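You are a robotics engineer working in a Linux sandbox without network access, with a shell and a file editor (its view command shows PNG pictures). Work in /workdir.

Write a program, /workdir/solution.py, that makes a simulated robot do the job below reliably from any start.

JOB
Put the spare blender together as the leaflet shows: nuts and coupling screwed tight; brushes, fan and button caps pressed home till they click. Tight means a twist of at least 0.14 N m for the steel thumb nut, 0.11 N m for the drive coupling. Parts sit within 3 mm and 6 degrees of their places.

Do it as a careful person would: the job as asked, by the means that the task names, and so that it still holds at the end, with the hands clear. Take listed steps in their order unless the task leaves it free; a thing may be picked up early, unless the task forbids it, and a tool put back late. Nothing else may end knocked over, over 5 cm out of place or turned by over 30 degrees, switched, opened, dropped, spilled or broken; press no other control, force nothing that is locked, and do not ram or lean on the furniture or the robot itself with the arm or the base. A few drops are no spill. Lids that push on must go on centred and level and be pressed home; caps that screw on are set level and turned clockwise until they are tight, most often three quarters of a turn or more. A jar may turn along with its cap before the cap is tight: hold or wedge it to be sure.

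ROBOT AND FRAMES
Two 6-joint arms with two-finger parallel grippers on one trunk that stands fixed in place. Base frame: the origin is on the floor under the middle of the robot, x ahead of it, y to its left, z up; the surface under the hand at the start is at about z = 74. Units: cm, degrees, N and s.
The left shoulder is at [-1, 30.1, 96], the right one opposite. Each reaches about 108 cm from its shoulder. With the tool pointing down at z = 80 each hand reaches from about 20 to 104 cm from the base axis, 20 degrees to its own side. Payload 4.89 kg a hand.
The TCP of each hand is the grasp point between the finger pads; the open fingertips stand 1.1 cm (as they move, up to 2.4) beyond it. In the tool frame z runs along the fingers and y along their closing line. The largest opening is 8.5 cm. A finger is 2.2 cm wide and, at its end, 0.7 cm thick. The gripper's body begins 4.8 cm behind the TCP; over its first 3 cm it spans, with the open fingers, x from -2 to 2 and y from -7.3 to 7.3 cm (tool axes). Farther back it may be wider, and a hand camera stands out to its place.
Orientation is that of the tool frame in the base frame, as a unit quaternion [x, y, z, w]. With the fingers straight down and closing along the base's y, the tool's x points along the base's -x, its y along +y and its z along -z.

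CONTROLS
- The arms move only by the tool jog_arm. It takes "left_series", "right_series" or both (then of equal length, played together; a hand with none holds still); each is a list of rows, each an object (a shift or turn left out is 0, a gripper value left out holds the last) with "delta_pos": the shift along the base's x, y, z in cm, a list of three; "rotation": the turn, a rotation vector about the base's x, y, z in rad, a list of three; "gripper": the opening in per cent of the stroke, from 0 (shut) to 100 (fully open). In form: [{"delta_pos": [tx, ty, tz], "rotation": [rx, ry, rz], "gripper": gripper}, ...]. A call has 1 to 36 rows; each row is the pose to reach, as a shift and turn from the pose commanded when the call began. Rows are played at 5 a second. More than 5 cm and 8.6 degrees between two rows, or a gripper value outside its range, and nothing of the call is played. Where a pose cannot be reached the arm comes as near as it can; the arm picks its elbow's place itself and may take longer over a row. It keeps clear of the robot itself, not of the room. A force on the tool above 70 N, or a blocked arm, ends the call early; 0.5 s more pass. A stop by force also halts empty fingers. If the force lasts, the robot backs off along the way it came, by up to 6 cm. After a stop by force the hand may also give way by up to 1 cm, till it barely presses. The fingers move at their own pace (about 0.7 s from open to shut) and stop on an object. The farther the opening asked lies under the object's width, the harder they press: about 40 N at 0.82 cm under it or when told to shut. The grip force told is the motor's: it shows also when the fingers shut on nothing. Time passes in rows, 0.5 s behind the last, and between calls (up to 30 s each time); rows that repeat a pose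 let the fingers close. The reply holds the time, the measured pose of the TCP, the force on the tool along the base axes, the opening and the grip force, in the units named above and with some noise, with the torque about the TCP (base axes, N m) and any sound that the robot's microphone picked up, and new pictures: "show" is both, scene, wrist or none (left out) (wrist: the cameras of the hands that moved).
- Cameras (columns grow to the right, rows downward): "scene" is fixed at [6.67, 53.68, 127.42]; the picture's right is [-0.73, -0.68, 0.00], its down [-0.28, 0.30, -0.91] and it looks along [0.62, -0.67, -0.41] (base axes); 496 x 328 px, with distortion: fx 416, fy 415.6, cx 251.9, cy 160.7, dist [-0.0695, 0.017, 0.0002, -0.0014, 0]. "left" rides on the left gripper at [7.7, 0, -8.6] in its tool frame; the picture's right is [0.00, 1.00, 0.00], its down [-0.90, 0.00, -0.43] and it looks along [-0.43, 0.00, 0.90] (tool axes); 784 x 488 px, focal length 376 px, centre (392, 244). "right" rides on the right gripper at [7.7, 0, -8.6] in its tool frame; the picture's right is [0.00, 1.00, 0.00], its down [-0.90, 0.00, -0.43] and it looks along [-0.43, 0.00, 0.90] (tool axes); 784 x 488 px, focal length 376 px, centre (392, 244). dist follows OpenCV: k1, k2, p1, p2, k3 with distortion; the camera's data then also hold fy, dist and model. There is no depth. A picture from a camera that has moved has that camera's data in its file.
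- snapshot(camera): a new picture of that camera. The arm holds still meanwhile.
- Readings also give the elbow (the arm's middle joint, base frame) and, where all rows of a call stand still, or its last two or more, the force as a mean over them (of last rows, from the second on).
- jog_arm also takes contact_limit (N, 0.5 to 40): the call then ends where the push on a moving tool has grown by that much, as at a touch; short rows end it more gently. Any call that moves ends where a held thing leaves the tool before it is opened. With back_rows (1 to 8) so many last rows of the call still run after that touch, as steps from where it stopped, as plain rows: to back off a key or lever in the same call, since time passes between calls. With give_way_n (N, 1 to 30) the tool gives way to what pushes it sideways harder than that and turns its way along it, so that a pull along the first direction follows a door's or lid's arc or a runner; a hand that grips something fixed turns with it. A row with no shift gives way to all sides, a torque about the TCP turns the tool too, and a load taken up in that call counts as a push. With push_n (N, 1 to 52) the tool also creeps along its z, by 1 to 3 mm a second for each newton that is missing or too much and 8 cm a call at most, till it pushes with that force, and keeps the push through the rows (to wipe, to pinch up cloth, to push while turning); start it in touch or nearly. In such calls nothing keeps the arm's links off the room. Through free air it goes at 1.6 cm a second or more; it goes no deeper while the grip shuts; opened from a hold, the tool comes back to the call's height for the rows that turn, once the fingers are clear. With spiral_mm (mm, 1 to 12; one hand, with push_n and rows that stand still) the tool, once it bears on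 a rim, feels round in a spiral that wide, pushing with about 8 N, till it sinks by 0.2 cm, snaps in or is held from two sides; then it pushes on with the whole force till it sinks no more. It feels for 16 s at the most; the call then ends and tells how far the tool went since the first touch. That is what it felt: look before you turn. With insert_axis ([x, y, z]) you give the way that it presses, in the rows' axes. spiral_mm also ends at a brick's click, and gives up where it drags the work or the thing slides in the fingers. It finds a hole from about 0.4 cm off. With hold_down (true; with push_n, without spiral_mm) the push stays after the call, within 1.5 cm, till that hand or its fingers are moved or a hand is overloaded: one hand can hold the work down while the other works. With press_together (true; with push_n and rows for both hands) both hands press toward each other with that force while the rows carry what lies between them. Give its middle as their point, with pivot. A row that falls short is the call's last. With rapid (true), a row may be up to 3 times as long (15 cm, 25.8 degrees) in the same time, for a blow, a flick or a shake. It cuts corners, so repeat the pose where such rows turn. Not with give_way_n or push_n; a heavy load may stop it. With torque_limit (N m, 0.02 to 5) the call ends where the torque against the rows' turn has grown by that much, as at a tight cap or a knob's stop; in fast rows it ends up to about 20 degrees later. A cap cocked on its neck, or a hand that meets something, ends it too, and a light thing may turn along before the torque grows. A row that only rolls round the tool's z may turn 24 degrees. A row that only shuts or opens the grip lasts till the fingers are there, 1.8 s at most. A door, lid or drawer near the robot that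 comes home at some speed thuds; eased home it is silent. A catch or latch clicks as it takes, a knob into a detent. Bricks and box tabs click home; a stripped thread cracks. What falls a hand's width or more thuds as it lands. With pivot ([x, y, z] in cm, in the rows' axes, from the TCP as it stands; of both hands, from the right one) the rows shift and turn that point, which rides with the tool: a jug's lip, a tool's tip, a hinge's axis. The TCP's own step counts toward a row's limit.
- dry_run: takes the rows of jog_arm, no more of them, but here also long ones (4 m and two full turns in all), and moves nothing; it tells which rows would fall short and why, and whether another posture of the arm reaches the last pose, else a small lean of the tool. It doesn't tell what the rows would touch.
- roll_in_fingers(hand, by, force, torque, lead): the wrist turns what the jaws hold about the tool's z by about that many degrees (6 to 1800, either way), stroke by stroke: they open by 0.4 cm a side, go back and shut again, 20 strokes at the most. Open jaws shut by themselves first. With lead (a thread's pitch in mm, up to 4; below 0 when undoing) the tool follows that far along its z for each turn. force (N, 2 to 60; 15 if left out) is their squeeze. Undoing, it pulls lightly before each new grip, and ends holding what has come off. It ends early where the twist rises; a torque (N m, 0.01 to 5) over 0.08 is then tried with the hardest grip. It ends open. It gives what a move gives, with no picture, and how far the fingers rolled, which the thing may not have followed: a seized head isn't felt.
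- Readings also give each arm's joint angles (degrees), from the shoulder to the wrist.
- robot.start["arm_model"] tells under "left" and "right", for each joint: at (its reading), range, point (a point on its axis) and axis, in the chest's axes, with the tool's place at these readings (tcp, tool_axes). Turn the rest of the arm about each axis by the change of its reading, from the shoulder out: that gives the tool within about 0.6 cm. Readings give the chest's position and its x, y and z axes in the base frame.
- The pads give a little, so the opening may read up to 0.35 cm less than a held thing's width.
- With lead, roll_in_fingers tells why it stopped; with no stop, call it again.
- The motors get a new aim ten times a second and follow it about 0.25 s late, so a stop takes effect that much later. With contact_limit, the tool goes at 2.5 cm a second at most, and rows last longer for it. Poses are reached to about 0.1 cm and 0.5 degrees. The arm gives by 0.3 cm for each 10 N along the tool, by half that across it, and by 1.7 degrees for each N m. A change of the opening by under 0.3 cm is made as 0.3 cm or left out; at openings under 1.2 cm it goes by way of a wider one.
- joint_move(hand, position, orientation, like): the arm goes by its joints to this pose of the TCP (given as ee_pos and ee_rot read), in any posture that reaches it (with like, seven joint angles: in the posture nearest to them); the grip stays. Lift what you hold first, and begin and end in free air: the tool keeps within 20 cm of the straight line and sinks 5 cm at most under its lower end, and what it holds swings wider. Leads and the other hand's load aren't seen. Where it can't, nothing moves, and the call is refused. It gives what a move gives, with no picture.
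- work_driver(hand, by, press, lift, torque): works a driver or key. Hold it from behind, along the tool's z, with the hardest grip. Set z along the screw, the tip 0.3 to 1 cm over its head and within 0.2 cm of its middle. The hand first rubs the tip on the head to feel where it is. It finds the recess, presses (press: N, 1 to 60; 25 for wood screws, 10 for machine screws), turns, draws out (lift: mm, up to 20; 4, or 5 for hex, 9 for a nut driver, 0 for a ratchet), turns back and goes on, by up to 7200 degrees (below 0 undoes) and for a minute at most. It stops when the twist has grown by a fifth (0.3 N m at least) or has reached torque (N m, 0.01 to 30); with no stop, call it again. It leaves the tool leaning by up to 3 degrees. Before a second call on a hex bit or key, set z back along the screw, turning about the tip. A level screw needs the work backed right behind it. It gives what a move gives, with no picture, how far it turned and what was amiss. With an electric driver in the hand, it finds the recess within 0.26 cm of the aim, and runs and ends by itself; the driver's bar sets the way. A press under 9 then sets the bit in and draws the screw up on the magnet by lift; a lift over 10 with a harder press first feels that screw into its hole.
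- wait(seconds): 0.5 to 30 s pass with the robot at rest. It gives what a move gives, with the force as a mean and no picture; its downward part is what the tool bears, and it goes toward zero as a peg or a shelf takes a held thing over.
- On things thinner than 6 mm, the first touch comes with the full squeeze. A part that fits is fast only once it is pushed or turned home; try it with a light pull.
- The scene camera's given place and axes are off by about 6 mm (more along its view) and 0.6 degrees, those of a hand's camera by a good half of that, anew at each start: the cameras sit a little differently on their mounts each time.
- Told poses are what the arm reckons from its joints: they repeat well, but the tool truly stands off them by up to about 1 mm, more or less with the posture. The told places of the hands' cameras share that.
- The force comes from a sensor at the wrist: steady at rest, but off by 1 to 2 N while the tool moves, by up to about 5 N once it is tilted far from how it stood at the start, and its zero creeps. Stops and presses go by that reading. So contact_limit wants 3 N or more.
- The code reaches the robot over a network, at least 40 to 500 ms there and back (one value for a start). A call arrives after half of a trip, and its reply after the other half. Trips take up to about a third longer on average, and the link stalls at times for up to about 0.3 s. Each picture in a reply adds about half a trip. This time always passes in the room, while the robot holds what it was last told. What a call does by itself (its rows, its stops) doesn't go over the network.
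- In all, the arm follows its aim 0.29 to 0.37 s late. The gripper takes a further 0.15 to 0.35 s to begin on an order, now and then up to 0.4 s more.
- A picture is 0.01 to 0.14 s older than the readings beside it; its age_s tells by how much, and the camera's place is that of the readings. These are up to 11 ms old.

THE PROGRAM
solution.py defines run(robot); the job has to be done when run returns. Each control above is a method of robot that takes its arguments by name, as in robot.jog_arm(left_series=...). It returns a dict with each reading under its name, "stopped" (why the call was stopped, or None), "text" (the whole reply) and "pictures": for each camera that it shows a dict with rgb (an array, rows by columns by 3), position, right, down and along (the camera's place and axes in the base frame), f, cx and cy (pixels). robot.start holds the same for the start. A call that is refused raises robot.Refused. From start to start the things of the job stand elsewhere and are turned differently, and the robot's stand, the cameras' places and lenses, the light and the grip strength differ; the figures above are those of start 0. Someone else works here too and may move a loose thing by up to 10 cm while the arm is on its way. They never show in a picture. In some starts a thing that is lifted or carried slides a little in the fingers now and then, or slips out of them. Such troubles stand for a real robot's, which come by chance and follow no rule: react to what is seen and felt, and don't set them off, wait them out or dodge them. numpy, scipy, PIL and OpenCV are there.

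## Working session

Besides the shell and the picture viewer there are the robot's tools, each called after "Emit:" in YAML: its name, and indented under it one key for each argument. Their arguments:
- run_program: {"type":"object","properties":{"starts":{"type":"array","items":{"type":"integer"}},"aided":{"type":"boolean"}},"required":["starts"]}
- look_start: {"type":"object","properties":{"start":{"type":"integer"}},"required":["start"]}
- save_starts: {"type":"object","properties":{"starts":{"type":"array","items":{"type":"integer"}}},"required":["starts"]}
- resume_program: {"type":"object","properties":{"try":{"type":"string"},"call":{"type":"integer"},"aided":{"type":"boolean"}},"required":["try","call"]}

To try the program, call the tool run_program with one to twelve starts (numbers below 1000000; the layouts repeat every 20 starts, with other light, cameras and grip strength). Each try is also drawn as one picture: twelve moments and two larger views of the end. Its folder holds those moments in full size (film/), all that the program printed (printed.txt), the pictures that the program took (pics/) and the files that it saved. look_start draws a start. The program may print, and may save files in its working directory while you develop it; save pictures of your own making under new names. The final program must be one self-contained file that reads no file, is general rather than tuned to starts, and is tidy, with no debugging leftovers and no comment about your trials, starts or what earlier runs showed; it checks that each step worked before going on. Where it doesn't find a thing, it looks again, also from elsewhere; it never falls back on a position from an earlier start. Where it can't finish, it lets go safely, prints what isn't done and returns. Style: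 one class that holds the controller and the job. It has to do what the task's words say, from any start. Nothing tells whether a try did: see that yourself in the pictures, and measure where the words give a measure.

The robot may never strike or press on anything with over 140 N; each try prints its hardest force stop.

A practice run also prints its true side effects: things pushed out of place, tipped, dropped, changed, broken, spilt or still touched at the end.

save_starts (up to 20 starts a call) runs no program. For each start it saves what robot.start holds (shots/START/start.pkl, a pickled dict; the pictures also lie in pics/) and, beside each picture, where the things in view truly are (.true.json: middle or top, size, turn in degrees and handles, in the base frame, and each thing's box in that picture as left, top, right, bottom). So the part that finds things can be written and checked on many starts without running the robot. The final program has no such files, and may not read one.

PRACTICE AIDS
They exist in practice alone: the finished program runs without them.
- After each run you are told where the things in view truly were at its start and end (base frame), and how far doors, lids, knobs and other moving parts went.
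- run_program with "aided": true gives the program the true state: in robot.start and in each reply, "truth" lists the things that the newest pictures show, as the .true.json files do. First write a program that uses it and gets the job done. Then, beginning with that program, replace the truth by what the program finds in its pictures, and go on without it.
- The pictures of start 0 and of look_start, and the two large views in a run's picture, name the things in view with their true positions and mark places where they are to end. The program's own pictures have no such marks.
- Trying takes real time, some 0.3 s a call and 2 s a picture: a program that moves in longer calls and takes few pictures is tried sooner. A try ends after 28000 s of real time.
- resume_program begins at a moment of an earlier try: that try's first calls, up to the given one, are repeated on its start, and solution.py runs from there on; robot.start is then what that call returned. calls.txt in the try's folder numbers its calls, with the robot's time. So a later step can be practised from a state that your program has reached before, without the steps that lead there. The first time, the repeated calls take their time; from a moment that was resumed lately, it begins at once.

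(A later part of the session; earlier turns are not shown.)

```bash
cd /workdir; cat dev/move.py
```

```text
    # ---- moving ----

    def call(self, name, **arguments):
        try:
            reply = getattr(self.robot, name)(**arguments)
        except self.robot.Refused as refusal:
            raise RuntimeError(f'a move was refused: {refusal}')
        self.state.update(reply)
        heard = ' '.join(line for line in reply['text'].splitlines() if line.startswith('heard'))
        self.clicked |= 'snap' in heard or 'click' in heard
        return reply

    def tool(self, hand):
        pose = frame(self.state[hand + '_ee_pos'])
        pose[:3, :3] = Rotation.from_quat(self.state[hand + '_ee_rot']).as_matrix()
        return pose

    def width(self, hand):
        return self.state[hand + '_width']

    def load_of(self, hand):
        return self.load if self.load and self.load.hand == hand else None

    def look(self, hand):
        picture = self.call('snapshot', camera=hand)['pictures'][hand]
        view = self.view_of(picture, hand, self.tool(hand), self.width(hand))
        if self.load_of(hand):
            view.held = [(SHAPES[self.load.thing.kind], self.tool(hand) @ self.load.hold)]
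        return view

    def jog(self, hand, shifts, turns=None, opening=None, **options):
        rows = [{'delta_pos': [float(value) for value in shift]} for shift in shifts]
        for row, turn in zip(rows, turns or ()):
            row['rotation'] = np.radians(turn).tolist()
        if opening is not None:
            rows[0]['gripper'] = float(np.clip(opening / 0.085, 0, 100))
        return self.call('jog_arm', **{hand + '_series': rows}, **options)

    def follow(self, hand, path, opening=None, **options):
        for first in range(0, len(path), 36):
            start, poses = self.tool(hand), path[first:first + 36]
            reply = self.jog(hand, [pose[:3, 3] - start[:3, 3] for pose in poses],
                             [turn_of(pose[:3, :3] @ start[:3, :3].T) for pose in poses], opening, **options)
            if reply['stopped']:
                raise RuntimeError(f'the {hand} hand was stopped on its way')
        if norm(self.tool(hand)[:3, 3] - path[-1][:3, 3]) > 1:
            raise RuntimeError(f'the {hand} hand fell short')

    def glide(self, hand, goal, opening=None, step=4.0, **options):
        self.follow(hand, route(hand, self.tool(hand), goal, step) + [goal], opening, **options)

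    def nudge(self, hand, shift, step=1.0, **options):
        """A straight move from the commanded pose; tells why it was stopped, if it was."""
        count = int(np.clip(np.ceil(norm(shift) / step), 1, 36))
        return self.jog(hand, np.outer(np.arange(1, count + 1) / count, shift), **options)['stopped']

    def settle(self, hand, goal):
        for gain in (0.7, 0.5, 0.5, 0.5, 0.5, 0.5):
            tool = self.tool(hand)
            shift, turn = goal[:3, 3] - tool[:3, 3], turn_of(goal[:3, :3] @ tool[:3, :3].T)
            if norm(shift[:2]) < 0.035 and abs(shift[2]) < 0.07 and norm(turn) < 0.4:
                break
            self.jog(hand, [gain * shift] * 2, [gain * turn] * 2)

    def grip(self, hand, opening):
        self.jog(hand, np.zeros((3, 3)), opening=opening)

    def gaps(self, hand, tool, width, skip=None, load=None):
        """The arm's posture and what room the hand has: to the wall, to the leaflet, then to the table and all else."""
        arm = posture(hand, tool)
        if not arm:
            return None, np.zeros(4)
        solids = hand_solids(width)
        outer = carry(tool, corners(solids).reshape(-1, 3))
        if load:
            outer = np.vstack([outer, carry(tool @ load.hold, skin(load.thing.kind))])
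        x, y, z, radius = np.vstack([np.c_[outer, np.zeros(len(outer))], arm.balls + (0, 0, 0, 1)]).T
        beside = np.abs(y - self.middle) - 22
        gaps = [(y - radius - self.wall).min(),
                (np.max([0.88 * (self.leaflet - x) + 0.47 * (z - TABLE), beside, z - TABLE - 27], axis=0) - radius).min(),
                (z - radius).min() - TABLE, max((np.maximum(self.border + 1 - y, z - TABLE - 8) - radius).min(), 0.3)]
        for thing in self.things:
            if thing is skip or thing.lost or norm(thing.pose[:2, 3] - tool[:2, 3]) > 36:
                continue
            points = carry(thing.pose, skin(thing.kind))
            local = carry(inverse(tool), points)
            near = (np.abs(local - (2.2, 0, -8)) < (10, 10, 13)).all(1)
            gaps.append(distance(solids, local[near]).min(initial=9))
            if tool[2, 2] > -0.9:
                gaps.append((norm(points[::3, None] - arm.balls[:, :3], axis=2) - arm.balls[:, 3]).min() - 0.5)
            if load:
                local, shape = carry(inverse(load.hold), local), SHAPES[load.thing.kind]
                middle, _, size = bounds(shape)
                gaps.append(distance(shape[shape[:, 8] == 0], local[norm(local - middle, axis=1) < size + 2]).min(initial=9))
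        return arm, np.array(gaps)

    def strain(self, hand, tool, width, skip=None):
        """How awkward a pose of the hand is; infinite where it is out of reach or touches anything."""
        if tool[2, 2] > -0.45 or not posture(hand, raised(tool, 9)):
            return np.inf
        if hand == 'left' and min(norm(carry(tool, [(0, 0, 0), (0, 0, -24)])[:, :2] - self.berth('right')[:2, 3], axis=1)) < 30:
            return np.inf
        arm, gaps = self.gaps(hand, tool, width, skip)
        if not arm or not 14 < arm.bend < 150 or abs(arm.skew) > 60 or abs(arm.roll) > 168 or gaps[0] < 0.5 or gaps.min() < 0.08:
            return np.inf
        return (10 * np.exp(-np.r_[gaps[1], gaps[3:]] / 0.4).sum() + 3 * np.exp(-gaps[0] / 3) + 2 * np.exp(-arm.bend / 25)
                + 0.4 * (arm.roll / 180) ** 4 + 4 * (1 + tool[2, 2]) + 3 * (hand == 'left'))

    def overpass(self, hand, stops, width):
        """A way over the stops that clears all below, with a load kept low; and how many of its poses can't be taken."""
        load = self.load_of(hand)

        def room(pose):
            return self.gaps(hand, pose, width, load and load.thing, load)

        path, heights = stops[:1] + [pose for pair in zip(stops, stops[1:]) for pose in route(hand, *pair, 3.2)], []
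        beside = min(1.3, *(room(pose)[1][1] - 0.1 for pose in (path[0], path[-1])))
        for pose in path:
            least = max(0, TABLE + 14 - pose[2, 3]) if not load and posture(hand, raised(pose, TABLE + 17 - pose[2, 3])) else 0
            for lift in np.arange(least, least + 25):
                gaps = room(raised(pose, lift))[1]
                if gaps[1] >= beside and gaps[2:].min() >= 1.3:
                    break
            heights.append(pose[2, 3] + lift)
        apart = np.abs(np.subtract.outer(np.arange(len(path)), np.arange(len(path))))
        heights = (np.array(heights) - 2.5 * (apart - 1).clip(0)).max(1)
        over = [raised(pose, height - pose[2, 3]) for pose, height in zip(path, heights)]
        return over, sum(not arm or arm.bend < 5 or gaps[0] < 0.3 for arm, gaps in map(room, over))

    def travel(self, hand, goal, opening=None):
        """Takes the hand to the goal; nearer to the robot and farther from the wall where the straight way won't do."""
        start, width = self.tool(hand), max(self.width(hand), opening or 0)
        way, faults = self.overpass(hand, [start, goal], width)
        for limit in (80, 72, 64, 56):
            if faults:
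                stops = [shifted(pose, (min(0, limit - pose[0, 3]), max(0, self.wall + 22 - pose[1, 3]), 0)) for pose in (start, goal)]
                way, faults = min((way, faults), self.overpass(hand, [start, *stops, goal], width), key=lambda pair: pair[1])
                self.log('NOTE via', limit, faults)
        self.follow(hand, between(start, way[0], 3.0) + way + between(way[-1], goal, 2.5) + [goal], opening)

    def berth(self, hand):
        return pointing((42, 45 if hand == 'left' else self.wall + 25, 108))

    def park(self, hand):
        if norm(self.tool(hand)[:3, 3] - self.berth(hand)[:3, 3]) > 2:
            self.travel(hand, self.berth(hand))

    # ---- planning ----

    @staticmethod
    def edge_grasps(pose, leans):
        """Ways to take the lying board by its side edges, with the pads as level as may be and no lower than the table."""
        face = pose @ frame(bounds(SHAPES['board'])[0], (0, 90 * np.sign(pose[2, 0]), 0))
        slant = np.clip(np.arctan2(face[2, 1], face[2, 2]), -0.28, 0.28)
        face, width, found = face @ frame(turn=(-np.degrees(slant), 0, 0)), 6 * np.cos(slant) + 0.2 * np.sin(abs(slant)), []
        for lean, half, along in product(leans, (0, 180), (1.0, 1.8)):
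            tool = face @ spin(half) @ pinch((np.sign(lean) * along, 0, -0.6 - 3 * np.sin(abs(slant))), 0, lean, width)
            pads = carry(tool, [(1.1 * i, (width / 2 + 0.7) * j, reach_of_tips(width)) for i in PAIR for j in PAIR])
            back = max(0, TABLE - 0.03 - pads[:, 2].min()) / max(face[2, 2], 0.1)
            if back < 0.65:
                found.append((shifted(tool, back * face[:3, 2]), width))
        return found

    def grasps(self, kind, pose, leans):
        """Ways to take a resting thing: the tool's pose and the width between the pads."""
        spec, (middle, across, _) = KINDS[kind], bounds(SHAPES[kind])
        height, found = 2 * middle[2], []
        if abs(pose[2, 2]) > 0.9:
            standing = pose if pose[2, 2] > 0 else pose @ frame((0, 0, height), (180, 0, 0))
            for (x, y, way), lean, offset in product(spec.holds, leans, spec.offsets):
                for yaw in range(0, 360, 12) if way is None else (way, way + 180):
                    aside = frame((np.sign(lean) * (1.7 - across) if pose[2, 2] < 0 else offset, 0, 0))
                    found.append((standing @ frame((x, y, spec.low), (0, 0, yaw)) @ aside
                                  @ pinch((0, 0, 0), 0, lean, spec.width), spec.width))
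        elif kind == 'board':
            found = self.edge_grasps(pose, leans)
        else:
            heading = np.degrees(np.arctan2(pose[1, 2], pose[0, 2]))
            for lean, half in product(leans, (0, 180)):
                neck = max(1.7, height - 0.43) if abs(lean) > 40 else max(height - 0.7, height / 2)
                found.append((pinch(carry(pose, (0, 0, neck)) - (0, 0, across - 0.13), heading + half, lean, spec.width), spec.width))
                if abs(lean) < 40:
                    found.append((pinch(carry(pose, middle) - (0, 0, across - 0.15), heading + half + 90, lean, height), height))
        return found

    def best_goal(self, hand, thing, hold, width, goals, cache=None):
        """Among poses for a held thing the one that suits the hand best, with its strain."""
        cache, best = {} if cache is None else cache, (np.inf, None)
        for goal in goals:
            tool = goal @ inverse(hold)
            key = hand, (np.round(tool, 1) + 0.0).tobytes()
            if key not in cache:
                cache[key] = self.strain(hand, tool, max(width + 0.7, 1.4), thing)
            if cache[key] < best[0]:
                best = cache[key], goal
        return best

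    def plan(self, thing, pose, goals, leans, hands):
        """The best way to take a thing from a pose to one of the goals; None if there is none."""
        picks = []
        for hand, (tool, width) in product(hands, self.grasps(thing.kind, pose, leans)):
            hold = inverse(tool) @ pose
            if (goals[0] @ inverse(hold))[2, 2] < -0.45:
                lever = norm(carry(hold, bounds(SHAPES[thing.kind])[0])[:2])
                barred = sum((tool[:3, 1] @ way) ** 4 for way in thing.barred)
                picks.append((self.strain(hand, tool, width + 1.4, thing) + 0.3 * lever + 5 * barred, hand, hold, width))
        best, cache = None, {}
        for strain, hand, hold, width in sorted(picks, key=lambda pick: pick[0]):
            if strain >= (best.strain if best else np.inf):
                break
            more, goal = self.best_goal(hand, thing, hold, width, goals, cache)
            if strain + more < (best.strain if best else np.inf):
                best = Record(strain=strain + more, hand=hand, thing=thing, hold=hold, width=width, goals=goals, goal=goal)
        return best

    def resting_places(self, thing, tilt):
        """Sets of poses in which a thing can be set down within easy reach, the nearest first."""
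        yaws = [spin(yaw) for yaw in range(0, 360, 360 if thing.kind == 'board' else 12)]
        if thing.kind in STANDS and not tilt:
            stand = self.find(STANDS[thing.kind])
            for y in (-2.4, 2.4) if thing.kind == 'brush' else (0,):
                hole = stand.pose @ frame((0, y, SHAPES[stand.kind][0, 6] - 0.7))
                if self.room_at(hole[None, :2, 3], thing, stand) > 1:
                    yield [hole @ yaw for yaw in yaws]
            return
        across = bounds(SHAPES[thing.kind])[1]
        spots = np.array(list(product(np.arange(max(self.front + across + 8, 38), self.leaflet - across - 3),
                                      np.arange(self.wall + 20, self.border - across - 3))))
        room = self.room_at(spots, thing) - across
        remote = (3 * norm(spots - HANDOVER[:2, 3], axis=1) if thing.kind == 'board'
                  else norm(spots - thing.pose[:2, 3], axis=1) + np.abs(spots[:, 1] - self.middle))
        merit = np.minimum(room, 6) - 0.05 * remote
        for _ in range(5 if tilt in KINDS[thing.kind].tilts else 0):
            spot = spots[merit.argmax()]
            for heading in range(0, 360, 45 if tilt % 180 else 360) if room[merit.argmax()] > 1.5 else ():
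                yield [frame((*spot, TABLE), (0, 0, heading)) @ stance(thing.kind, tilt) @ yaw for yaw in yaws]
            merit[norm(spots - spot, axis=1) < 8] = -np.inf

    def room_at(self, spots, *without):
        points = np.vstack([carry(thing.pose, skin(thing.kind))[:, :2] for thing in self.things
                            if not thing.lost and not any(thing is other for other in without)])
        return cKDTree(points).query(spots)[0]

    def board_move(self, board, goals):
        """The next move of the board. Where it lies flat, the left hand is to hand it over: that move has no goals."""
        if abs(board.pose[2, 2]) > 0.9:
            return self.plan(board, board.pose, goals, (0,), ['right']) or self.plan(board, board.pose, goals, LEANS, ['right'])
        plan = self.plan(board, board.pose, [board.pose], (0,), ['left'])
        if plan:
            plan.goals = None
        for places in () if plan else self.resting_places(board, 270 if board.pose[2, 0] > 0 else 90):
            if not plan and self.plan(board, places[0], places, (0,), ['left']):
                plan = self.plan(board, board.pose, places, LEANS, HANDS)
        return plan

    def next_move(self, thing, goals):
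        """The move that takes a thing to one of the goals, or else to a place from which it can go on."""
        if thing.kind == 'board':
            return self.board_move(thing, goals)
        best = self.plan(thing, thing.pose, goals, (0,), ['right'])
        if best and best.strain < 6:
            return best
        stands = list(self.resting_places(thing, 0))
        for places in stands:
            for hand in HANDS:
                first = self.plan(thing, thing.pose, places, LEANS, [hand])
                then = first and self.plan(thing, first.goal, goals, (0,), ['right'])
                if then:
                    first.strain += then.strain + 4
                    if not best or first.strain < best.strain:
                        best = first
                    break
            if best and best.strain < 14:
                break
        if best:
            return best
        useful = stands[:2]
        for tilt in (90, 180):
            onward = useful[:8]
            for places in self.resting_places(thing, tilt):
                if any(self.plan(thing, places[0], target, LEANS, ['right']) for target in onward):
                    useful.append(places)
                    first = self.plan(thing, thing.pose, places, LEANS, HANDS)
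                    if first:
                        first.strain += tilt / 2
                        return first
        return None
```

```bash
cd /workdir; sed -n 1,280p dev/job.py
```

```text
    # ---- the survey ----

    def scan(self, hand, stops):
        views = []
        for x, y, lean in stops:
            pose = pointing((x, y, 101), 0, lean)
            arm = posture(hand, pose)
            if arm and 12 < arm.bend < 145:
                self.glide(hand, pose, 8.5)
                views.append(self.look(hand))
        return views

    def scan_table(self):
        """Views of the whole table by the left hand, then by the right one; each time from other places."""
        shift = (0, -6, 4)[self.scans % 3]
        self.scans += 1
        rows, (left, centre, right) = np.array([33, 44, 57, 71, 82]) + shift, np.array([12, -12, -35]) + abs(shift)
        self.glide('right', pointing((50, -35, 104)))
        views = self.scan('left', [(x, left, 0) for x in rows] + [(80 + shift, left, -20)])
        self.glide('left', self.berth('left'))
        return views + self.scan('right', [(x, right, 0) for x in rows] + [(80 + shift, y, -20) for y in (right, centre)]
                                 + [(x, centre, 0) for x in rows[::-1]])

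    def calibrate(self):
        """Measures on the plate how the right hand's camera sits on its mount."""
        body, views = [(SHAPES['plate'], np.eye(4))], []
        for yaw, lean in ((-80, 0), (0, -20), (0, 15), (80, 0), (80, -20)):
            pose = pointing(self.plate.pose[:3, 3] + (0, 0, 1.5), yaw, lean) @ frame((0, 0, -19))
            if np.isfinite(self.strain('right', pose, 8.5)):
                self.glide('right', pose)
                views.append(self.look('right'))
        pose = self.sweep(views[0], body, self.plate.pose, 1.5)
        found = self.fit(views, body, pose, (1, 1, 0.5, 0.05, 0.05, 5), spans=(12, 8, 6, 4, 3, 2, 1.5), calibrate=True)
        self.log('calib', found.pose[:3, 3], turn_of(found.pose), found.change, found.match, len(views))
        self.plate.pose = found.pose

    def survey(self):
        for _ in range(3):
            views = self.scan_table()
            self.gauge_wood(views)
            if self.find_plate(views, self.chart(views, *AREA)):
                break
        else:
            raise RuntimeError('the base plate and the deck are not to be seen')
        self.plate.seat = True
        self.calibrate()
        found = self.fit([view for view in views if view.hand == 'left'], [(SHAPES['plate'], np.eye(4))], self.plate.pose,
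                         [0.01] * 6, spans=(12, 8, 6, 4, 3, 2, 1.5), calibrate=True)
        self.log('left', found.change, found.match)
        self.find_parts(views, self.chart(views, *AREA))
        for thing in [thing for thing in self.things if thing.lost]:
            self.search(thing)

    def look_around(self, point):
        """Views from above of the table around a point."""
        hand = 'right' if posture('right', pointing((point[0] + 9, point[1] + 6, 100))) or point[1] < -5 else 'left'
        if hand == 'left':
            self.park('right')
        views = []
        for x, y in ((-4, -7), (-4, 7), (6, 7), (6, -7)):
            place = np.array([point[0] + x, max(point[1] + y, self.wall + 22), 97])
            poses = [pointing(place - (back, 0, 0), 0, -2 * back) for back in (0, 6, 12)]
            pose = next((pose for pose in poses if np.isfinite(self.strain(hand, pose, 8.5))), None)
            if pose is not None:
                self.travel(hand, pose, 8.5)
                views.append(self.look(hand))
        self.park('left')
        return views

    def search_on(self, views, thing, host, wide):
        """Likely poses of a lost thing on the host, or on the table if there is no host."""
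        kind, screens = thing.kind, self.bodies()
        floor, middle = (host.pose[2, 3] + SHAPES[host.kind][0, 6], host.pose[:2, 3]) if host else (TABLE, thing.pose[:2, 3])
        chart = self.chart(views, *(AREA if wide and not host else (middle - 17, middle + 17)), floor)
        anywhere = not host and (kind == 'board' or wide and not thing.sure)
        allowed = self.on_table(chart) if anywhere else self.may_lie(chart, host)
        for taken_for, place in self.decoys:
            allowed &= (np.hypot(chart.x - place[0], chart.y - place[1]) > 1.5) | (taken_for != kind)
        found = [self.recognise(self.best_views(views, kind, seen.pose, screens, 3), kind, seen, screens)
                 for seen in self.seek(views, chart, kind, KINDS[kind].tilts, 1, allowed, host)[:3]]
        self.log('search', kind, wide, host and host.kind, [(round(float(f.score), 2), carry(f.pose, bounds(SHAPES[kind])[0]), int(f.pose[2, 2].round())) for f in found])
        return found

    def search(self, thing):
        """Finds a thing that was moved or has fallen: first near its last place, then on the whole table."""
        deck, small, found = self.find('deck'), bounds(SHAPES[thing.kind])[2] < 3, []
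        hosts = [host for host in [deck, self.find('block')] + [self.plate] * (not deck.seat) if small and not host.lost]
        for wide, enough in ((False, 0.58), (True, 0.45)):
            if wide:
                self.travel('right', pointing((50, -35, 104)))
            views = self.scan_table() if wide else self.look_around(thing.pose[:2, 3])
            for host in [None] + hosts if views else ():
                if wide or not host or norm(host.pose[:2, 3] - thing.pose[:2, 3]) < 18:
                    found += self.search_on(views, thing, host, wide)
            best = max(found, key=lambda seen: seen.score, default=None)
            if best and best.score > enough:
                thing.pose, thing.lost, thing.sure, thing.fallen = best.pose, False, False, True
                if thing.kind == 'board' and abs(best.pose[2, 2]) > 0.9:
                    self.find_holder(views, best.pose)
                return

    def search_assembly(self):
        """Finds the plate with all that is on it after it was moved."""
        group = self.assembly()
        top = next(thing for kind in ('deck', 'housing', 'plate') for thing in group if thing.kind == kind)
        views, middle = self.look_around(top.pose[:2, 3]), top.pose[:2, 3]
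        for thing in group:
            thing.lost = True
        found = self.seek(views, self.chart(views, middle - 22, middle + 22, top.pose[2, 3]), top.kind, [0], 1, True)
        self.log('search assembly', [(f.score, f.pose[:3, 3]) for f in found])
        if not found or found[0].score < 0.3:
            raise RuntimeError('the plate is not to be seen')
        change = found[0].pose @ spin(180 * (found[0].pose[:3, 0] @ top.pose[:3, 0] < 0)) @ inverse(top.pose)
        for thing in group:
            thing.pose, thing.lost = change @ thing.pose, False

    # ---- handling ----

    def side_view(self, hand, tool, width, point):
        """A second, higher pose of the tool from which the hand's camera sees a point from another side."""
        poses = [frame(point, (0, 0, yaw)) @ shifted(tool, -point) for yaw in (70, -70, 45, -45)]
        poses += [shifted(tool, spin(bearing)[:3, :3] @ np.cross(tool[:3, 1], (0, 0, -6))) for bearing in (135, 225, 90, 270)]
        roll, load = posture(hand, tool).roll if posture(hand, tool) else 0, self.load_of(hand)
        for pose, lift in ((pose, lift) for lift in (3, 6) for pose in poses):
            arm, gaps = self.gaps(hand, raised(pose, lift), width, load and load.thing, load)
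            if arm and arm.bend > 12 and abs(arm.roll) < 168 and abs(arm.roll - roll) < 100 and gaps.min() > 1.3:
                return raised(pose, lift)
        return raised(tool, 5)

    def sight(self, plan):
        """Measures a thing from two places over it; tells whether the plan still holds."""
        hand, thing, opening = plan.hand, plan.thing, plan.width + 1.4
        above, views, guesses = raised(thing.pose @ inverse(plan.hold), 5), [], [(thing.pose, 1.0)]
        for pose in (self.side_view(hand, above, opening, thing.pose[:3, 3]), above):
            self.travel(hand, pose, opening)
            views.insert(0, self.look(hand))
            seen = max((self.examine(views, thing.kind, *guess, self.bodies(thing), 0.15) for guess in guesses),
                       key=lambda seen: seen.match)
            guesses.append((seen.pose, 0))
            if thing.fallen and len(views) > 1:
                seen = self.recognise(views, thing.kind, seen, self.bodies(thing), 1.1)
            self.log('seen', thing.kind, seen.pose[:3, 3], seen.pose[:3, 3] - thing.pose[:3, 3], seen.change[3:], 'match', seen.match, 'paint', seen.paint, 'spread', 10 * seen.spread[:3])
            self.show('seen', views[0], [(SHAPES[thing.kind], seen.pose)])
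            if (seen.match < 0.4 or seen.paint < 0.15) if len(views) > 1 else (seen.count > 20 and seen.match < 0.2):
                thing.lost = True
                if not thing.sure:
                    self.decoys.append((thing.kind, thing.pose[:2, 3]))
                raise RuntimeError(f'the {thing.kind} is not where it was')
        shift, turn = seen.pose[:3, 3] - thing.pose[:3, 3], turn_of(inverse(thing.pose) @ seen.pose)
        thing.pose, thing.sure, thing.fallen = seen.pose, True, thing.fallen and seen.pose[2, 2] < 0.9
        return norm(shift) < 0.6 and norm(turn) < 5

    def take(self, plan):
        hand, thing = plan.hand, plan.thing
        tool = thing.pose @ inverse(plan.hold)
        self.glide(hand, raised(tool, 3), step=2.5)
        self.settle(hand, raised(tool, 3))
        if self.nudge(hand, (0, 0, -3), 0.5, contact_limit=8):
            self.nudge(hand, (0, 0, 4))
            thing.lost = True
            thing.barred.append(tool[:3, 1])
            raise RuntimeError(f'the fingers met something over the {thing.kind}')
        self.settle(hand, tool)
        hold = inverse(self.tool(hand)) @ thing.pose
        hold[1, 3] = plan.hold[1, 3]
        unloaded = self.state[hand + '_wrist_force'][2]
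        self.grip(hand, max(plan.width - KINDS[thing.kind].squeeze, 0))
        self.rep(hand, 'grip', tool)
        broad, giver = thing.kind in BULKY or plan.width > 5.5, self.load
        self.load = Record(hand=hand, thing=thing, hold=hold, width=plan.width, source=giver.source if giver else thing.pose,
                           unloaded=unloaded, broad=broad)
        if giver:
            self.relieve(giver)
        self.check_grip()
        view = self.look(hand)
        self.load.hold = self.measure_hold(view, (0.06, 0.1, 0.02, 1, 0.3, 2) if broad else (0.06, 0.05, 0.01, 0.1, 0.1, 0.1))[0]
        self.load.looks = self.measure_slide(view)[0]
        self.lift(2.5)

    def relieve(self, giver):
        """Takes the giving hand away, if the other one has got the thing."""
        if not self.gripping():
            self.load = giver
            raise RuntimeError(f'the {giver.thing.kind} was not handed over')
        self.grip(giver.hand, giver.width + 1.4)
        self.nudge(giver.hand, -8 * self.tool(giver.hand)[:3, 2], 2)
        self.park(giver.hand)

    def hand_over(self, board, goals):
        """Holds the board upright with the left hand, from which the right one takes it by its faces."""
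        for _ in range(4):
            hold = self.load.hold
            self.park('right')
            self.travel('left', HANDOVER @ spin(180 * (hold[2, 0] < 0)) @ inverse(hold))
            self.check_grip()
            board.pose, board.fallen = self.tool('left') @ hold, True
            plan = self.plan(board, board.pose, goals, (0,), ['right'])
            if plan and self.sight(plan):
                self.take(plan)
                return plan
            self.load.hold = inverse(self.tool('left')) @ board.pose
        raise RuntimeError('the board was not handed over')

    def lift(self, height):
        """Draws the held thing up; lets it go where it was if more than its own weight comes along."""
        load, start = self.load, self.tool(self.load.hand)
        self.nudge(load.hand, (0, 0, height), 0.5)
        self.rep(load.hand, 'lifted', start)
        self.check_grip()
        weight = min(load.unloaded, 0) - self.state[load.hand + '_wrist_force'][2]
        if weight > (9 if load.thing.kind in BULKY else 3.8):
            self.sink(start @ load.hold, 0)
            self.release()
            raise RuntimeError(f'the {load.thing.kind} is stuck')

    def gripping(self):
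        hand = self.load.hand
        return self.state[hand + '_grip_force'] > 4 and abs(self.width(hand) - self.load.width) < min(0.45, 0.6 * self.load.width)

    def check_grip(self):
        if not self.gripping():
            self.rep(self.load.hand, 'LOST')
            raise RuntimeError(f'the {self.load.thing.kind} is not in the fingers')

    def measure_hold(self, view, doubt, starts=((0, 0),)):
        """How the thing sits in the fingers, by the best of fits that begin so far aside and down; and their match."""
        tool, solids = self.tool(self.load.hand), SHAPES[self.load.thing.kind]
        view, screens = Record(**{**vars(view), 'held': []}), self.bodies(self.load.thing)
        grip = tool @ frame((0, 0, 1.8))
        body = [(solids, inverse(grip) @ tool @ self.load.hold)]
        axes = np.c_[np.cross(tool[:3, 1], (0, 0, 1)), tool[:3, 1], (0, 0, 1)]
        fits = [self.fit([view], body, shifted(grip, axes @ (aside, 0, -down)), doubt, screens, (5, 4, 3, 2, 1.5), axes)
                for aside, down in starts]
        found = max(fits, key=lambda seen: seen.match + 0.2 * min(seen.pose[2, 3] - grip[2, 3], 0))
        change = inverse(grip) @ found.pose
        self.log('held', len(starts), self.load.thing.kind, change[:3, 3], turn_of(change), 'match', found.match, found.count)
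        self.show('held%d' % len(starts), view, [(solids, found.pose @ body[0][1])])
        return inverse(tool) @ found.pose @ body[0][1], found.match

    def measure_slide(self, view):
        doubt = (0.3, 0.05, 0.5, 1, 4, 2) if self.load.broad else (0.005, 0.01, 0.5, 0.1, 0.1, 0.1)
        return self.measure_hold(view, doubt, [(0, down) for down in (0, 0.25, 0.5, 0.75)])

    def check_hold(self, view):
        """Takes into account how the thing has slid in the fingers since it was gripped; tells whether it still sits well."""
        self.check_grip()
        load, (looks, match), astray = self.load, self.measure_slide(view), False
        if not load.broad:
            starts = list(product((-1, -0.5, 0.5, 1), (-0.4, 0.1, 0.7)))
            aside, better = self.measure_hold(view, (0.3, 0.01, 0.3, 0.1, 0.1, 0.1), starts)
            if better > match + 0.24:
                looks, astray = aside, True
        slide = looks @ inverse(load.looks)
        if load.broad or norm(slide[:3, 3]) > 0.15:
            self.log('SLID' if norm(carry(slide, (0, 0, 1.8)) - (0, 0, 1.8)) > 0.15 or norm(turn_of(slide)) > 0.7 else 'slid', carry(slide, (0, 0, 1.8)) - (0, 0, 1.8), turn_of(slide), astray)
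            load.hold, load.looks = slide @ load.hold, looks
        return load.broad or not astray and norm(slide[:3, 3]) < 0.4

    def assembly(self):
        return [thing for thing in self.things if thing.seat]

    def locate(self, views, host):
        """Finds the host in the views, with all that is put together on the plate if it belongs there."""
        group = self.assembly() if host.seat else [host]
        screens = [(SHAPES[thing.kind], thing.pose) for thing in self.things
                   if not thing.lost and not any(thing is other for other in group + [self.load and self.load.thing])]
        bodies = [(SHAPES[thing.kind], inverse(host.pose) @ thing.pose) for thing in group]
        found = self.fit(views, bodies, self.sweep(views[0], bodies, host.pose, 0.6, screens=screens), (0.5, 0.5, 0.15, 0.1, 0.1, 3), screens)
        if found.match < 0.35:
            host.lost = True
            raise RuntimeError(f'the {host.kind} is not where it was')
        self.log('group', found.pose[:3, 3] - host.pose[:3, 3], turn_of(found.pose), 'match', found.match, found.count)
        for thing, (_, offset) in zip(group, bodies):
            thing.pose = found.pose @ offset
        screens += [(SHAPES[thing.kind], thing.pose) for thing in group if thing is not host]
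        found = self.fit(views, [(SHAPES[host.kind], np.eye(4))], host.pose, (0.15, 0.15, 0.05, 0.3, 0.3, 3), screens, (7, 5, 4, 3, 2, 1.5))
        self.log('host', host.kind, found.change, 'match', found.match, found.count, 'spread', 10 * found.spread[:3])
        host.pose = found.pose
        self.show('host', views[0], [(SHAPES[thing.kind], thing.pose) for thing in group])
```

```bash
cd /workdir; sed -n 281,540p dev/job.py
```

```text
    def aim(self, plan, host, entry, guide=None):
        """Carries the thing over its place and measures where that is."""
        hand, offset = plan.hand, inverse(host.pose) @ plan.goal
        above, views = raised(plan.goal @ inverse(self.load.hold), entry + (7 if plan.thing.kind == 'fan' else 3)), []
        twice = guide or host.kind == 'holder'
        for pose in ([self.side_view(hand, above, plan.width, plan.goal[:3, 3])] if twice else []) + [above]:
            self.travel(hand, pose)
            self.check_grip()
            views.insert(0, self.look(hand))
        if not self.check_hold(views[0]) and host.seat:
            raise RuntimeError(f'the {plan.thing.kind} has slid in the fingers')
        self.locate(views, host)
        goal = host.pose @ offset
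        if guide:
            body, tip = [(SHAPES[guide], np.eye(4))], raised(goal, entry)
            found = self.fit(views, body, self.sweep(views[0], body, tip, 0.3), (0.3, 0.3, 0.1, 0.1, 0.1, 0.1))
            self.log('tip', found.pose[:3, 3] - tip[:3, 3], 'match', found.match, found.count)
            self.show('tip', views[0], [(SHAPES[guide], found.pose)])
            if found.match > 0.35:
                goal[:2, 3] = found.pose[:2, 3]
        return goal

    def release(self):
        load = self.load
        load.thing.pose = self.tool(load.hand) @ load.hold
        self.load = None
        self.grip(load.hand, max(load.width + 0.7, 1.4))
        self.nudge(load.hand, (0, 0, 3))

    def height(self, goal):
        """How far the held thing is above the goal."""
        self.check_grip()
        return (self.tool(self.load.hand) @ self.load.hold)[2, 3] - goal[2, 3]

    def sink(self, goal, beyond):
        """Goes down to a little beyond the goal, again after each touch that gives."""
        before, left = np.inf, self.height(goal)
        while before - left > 0.1 and left > 0.1:
            stopped = self.nudge(self.load.hand, (0, 0, -left - beyond), max(0.2, left / 24), contact_limit=8)
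            self.rep(self.load.hand, 'down', goal @ inverse(self.load.hold))
            before, left = left, self.height(goal)
            if not stopped:
                break

    def lower(self, goal, entry, beyond):
        above = raised(goal @ inverse(self.load.hold), entry + 0.5)
        self.glide(self.load.hand, above, step=1.5)
        self.settle(self.load.hand, above)
        self.sink(goal, beyond)

    def spiral(self):
        self.jog(self.load.hand, np.zeros((3, 3)), push_n=8, spiral_mm=4, insert_axis=[0, 0, -1])
        self.rep(self.load.hand, 'spiral')

    def feel(self, step, goal):
        """Finds the way in for a part that has stayed on a rim: by a push, or else in a spiral."""
        rim_height = step.entry - step.short - 0.3
        if self.height(goal) > rim_height:
            self.jog('right', np.zeros((3, 3)), push_n=16 if step.kind == 'seal' else 8)
            self.rep('right', 'push 0', goal @ inverse(self.load.hold))
        if self.height(goal) > rim_height:
            self.spiral()

    def press(self, forces, goal):
        """Pushes harder and harder, till something clicks."""
        for force in forces:
            self.jog('right', np.zeros((4, 3)), push_n=force)
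            self.rep('right', 'push %d' % force, goal)
            if self.clicked:
                break
        self.nudge('right', (0, 0, 0.033 * force))

    def tamp(self, step, goal):
        """Presses a part home with the fingertips on its top, where it can't slide in them."""
        self.grip('right', 1.2 if step.guide else 0)
        self.nudge('right', (0, 0, -2.6), 0.25, contact_limit=5)
        self.press((16, 26, 36, 46, 52) if step.click else (16, 32, 46), raised(goal, SHAPES[step.kind][:, 6].max() + 2.43))
        self.nudge('right', (0, 0, 3))

    def screw(self, step):
        """Rolls a part down its thread till the twist comes at once; undoes it if that comes too soon or never."""
        hand, rolled, start = self.load.hand, 0, self.tool(self.load.hand)
        self.jog(hand, np.zeros((4, 3)), push_n=8)
        for _ in range(5):
            reply = self.call('roll_in_fingers', hand=hand, by=1440, force=15, torque=1.35 * step.twist, lead=1.0)
            self.rep(hand, 'roll', start)
            rolled, tight = rolled + reply['fingers rolled'], 'torque' in (reply['stopped'] or '')
            if reply['stopped'] and (not tight or reply['fingers rolled'] < 45):
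                break
        if tight and rolled > 720:
            return True
        self.call('roll_in_fingers', hand=hand, by=-min(rolled + 360, 1800), force=30, lead=-1.0)
        self.rep(hand, 'undone', start)
        self.grip(hand, self.load.width - KINDS[step.kind].squeeze)
        return False

    def find(self, kind):
        return next(thing for thing in self.things if thing.kind == kind)

    def stand_up(self, plan):
        """Puts a brush or the board into its stand."""
        thing = plan.thing
        for tries_left in (2, 1, 0):
            goal = plan.goal = self.aim(plan, self.find(STANDS[thing.kind]), 0.7)
            self.lower(goal, 0.7, 0)
            if self.height(goal) > 0.4:
                self.spiral()
            if self.height(goal) < 0.4 or not tries_left:
                break
            self.lift(1)
        self.release()
        thing.pose = raised(goal, -0.85) if thing.kind == 'brush' else raised(goal, -0.6) @ stance('board', 0)

    def set_down(self, plan):
        if plan.thing.kind in STANDS and plan.goal[2, 2] > 0.9:
            return self.stand_up(plan)
        self.travel(plan.hand, raised(plan.goal @ inverse(self.load.hold), 1.2))
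        self.sink(plan.goal, 0.3)
        self.release()
        plan.thing.pose, plan.thing.lost = plan.goal, False

    def fetch(self, step):
        """Takes a part for the step in the right hand, by way of a resting place if need be."""
        for _ in range(8):
            if any(thing.lost for thing in self.assembly()):
                self.search_assembly()
            for thing in [thing for thing in self.things if thing.lost and thing.kind in (step.kind, STANDS.get(step.kind))]:
                self.search(thing)
                if thing.lost:
                    raise RuntimeError(f'the {thing.kind} is not to be seen')
            seat = raised(self.find(step.host).pose @ step.seat, step.short)
            goals = [seat @ spin(yaw) for yaw in range(0, 360, KINDS[step.kind].period or 12)]
            things = [thing for thing in self.things if thing.kind == step.kind and not thing.seat]
            plan = min(filter(None, (self.next_move(thing, goals) for thing in things)), key=lambda plan: plan.strain, default=None)
            if not plan:
                raise RuntimeError(f'no hand can get at the {step.kind}')
            self.log('plan', step.kind, plan.hand, plan.strain, 'direct' if plan.goals is goals else 'relay', plan.goal[:3, 3],
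                     'tool z', (plan.thing.pose @ inverse(plan.hold))[:3, 2], 'x', (plan.goal @ inverse(plan.hold))[:3, 0])
            self.park('right' if plan.hand == 'left' else 'left')
            if self.sight(plan):
                self.take(plan)
                if plan.goals is goals:
                    return plan
                if not plan.goals:
                    return self.hand_over(plan.thing, goals)
                self.set_down(plan)
        raise RuntimeError(f'the {step.kind} does not stay where it is put')

    def confirm(self, thing, seat, fast):
        """Looks from two sides whether a part that was let go sits in its place."""
        above = raised(self.tool('right'), 2)
        self.glide('right', above)
        views = [self.look('right')]
        self.travel('right', self.side_view('right', above, self.width('right'), seat[:3, 3]))
        views.append(self.look('right'))
        body, turn = [(SHAPES[thing.kind], frame(turn=turn_of(stance(thing.kind, 0))))], 2 if KINDS[thing.kind].period else 0.01
        fits = [self.fit(views, body, raised(seat, lift), (0.15, 0.15, 0.4, 1, 1, turn), self.bodies(thing), (6, 4, 3, 2, 1.5))
                for lift in (0, 0.4, 0.8)]
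        seen = max(fits, key=lambda seen: seen.match)
        self.log('placed', thing.kind, seen.pose[:3, 3] - seat[:3, 3], seen.change[3:], 'match', np.array([f.match for f in fits]), seen.count,
                 'paint', self.paint_match(views, SHAPES[thing.kind], seen.pose, self.bodies(thing)))
        self.show('placed', views[0], [(SHAPES[thing.kind], seen.pose)])
        self.show('placed2', views[1], [(SHAPES[thing.kind], seen.pose)])
        if not fast and seen.match < 0.35:
            thing.pose, thing.lost = seat, True
            raise RuntimeError(f'the {thing.kind} is not in its place')
        if not fast and seen.pose[2, 3] - seat[2, 3] > 0.45:
            thing.pose = seen.pose
            raise RuntimeError(f'the {thing.kind} sits too high')
        thing.pose = seat

    def enter(self, step, goal):
        """Takes the held part down onto or into its guide; tells whether it got there."""
        entry = step.entry - step.short
        self.lower(goal, entry, 0 if step.short else 0.3)
        self.feel(step, goal)
        if not step.short and not step.twist:
            self.press((8, 16) if step.tight or self.height(goal) > 0.15 else (8,), goal @ inverse(self.load.hold))
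        return self.height(goal) < (0.5 if step.kind in BULKY else entry - 0.27)

    def insert(self, step, plan):
        thing, self.clicked = plan.thing, False
        for _ in range(2):
            goal = plan.goal = self.aim(plan, self.find(step.host), step.entry - step.short, step.guide)
            self.keep(goal=goal)
            if self.enter(step, goal) and (not step.twist or self.screw(step)):
                break
            self.log('NOT HOME')
            self.lift(step.entry + 1 - self.height(goal))
        else:
            raise RuntimeError(f'the {step.kind} does not go in')
        self.release()
        if step.tight and not self.clicked:
            self.tamp(step, goal)
        self.confirm(thing, raised(goal, -step.short), self.clicked or step.twist)
        if step.click and not self.clicked:
            raise RuntimeError(f'the {step.kind} has not clicked')
        thing.seat = True

    def recover(self):
        """Empties the hand after a mishap."""
        load = self.load
        if load:
            load.thing.fallen = True
            self.park('right' if load.hand == 'left' else 'left')
        if load and self.gripping():
            for places in (places for tilt in (0, 270, 90, 180) for places in self.resting_places(load.thing, tilt)):
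                goal = self.best_goal(load.hand, load.thing, load.hold, load.width, places)[1]
                if goal is not None:
                    return self.set_down(Record(hand=load.hand, thing=load.thing, goal=goal))
            self.set_down(Record(hand=load.hand, thing=load.thing, goal=load.source))
        elif load:
            thing, place, self.load = load.thing, self.tool(load.hand) @ load.hold, None
            thing.lost = norm((place - load.source)[:2, 3]) > 3
            thing.pose = place if thing.lost else load.source
            self.grip(load.hand, load.width + 0.7)
            self.nudge(load.hand, (0, 0, 4))

    def complete(self, step):
        for attempt in range(8):
            try:
                self.recover()
                return self.insert(step, self.fetch(step))
            except RuntimeError as trouble:
                self.log('!!!!', trouble)
        raise RuntimeError(f'the {step.kind} could not be put in')

    def withdraw(self):
        """Sets down what is still held and takes the hands away from the work."""
        for action in (self.recover, self.let_go, lambda: self.park('right'), lambda: self.park('left')):
            try:
                action()
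            except RuntimeError as trouble:
                print(f'While withdrawing: {trouble}.')

    def let_go(self):
        if self.load:
            self.nudge(self.load.hand, (0, 0, -18), contact_limit=8)
            self.release()

    def run(self):
        done = 0
        try:
            self.survey()
            for step in STEPS:
                self.complete(step)
                done += 1
            print('The blender is put together.')
        except RuntimeError as trouble:
            print(f'Not finished: {trouble}. Still to be put in: {", ".join(step.kind for step in STEPS[done:])}.')
        if self.wall is not None:
            self.withdraw()
```

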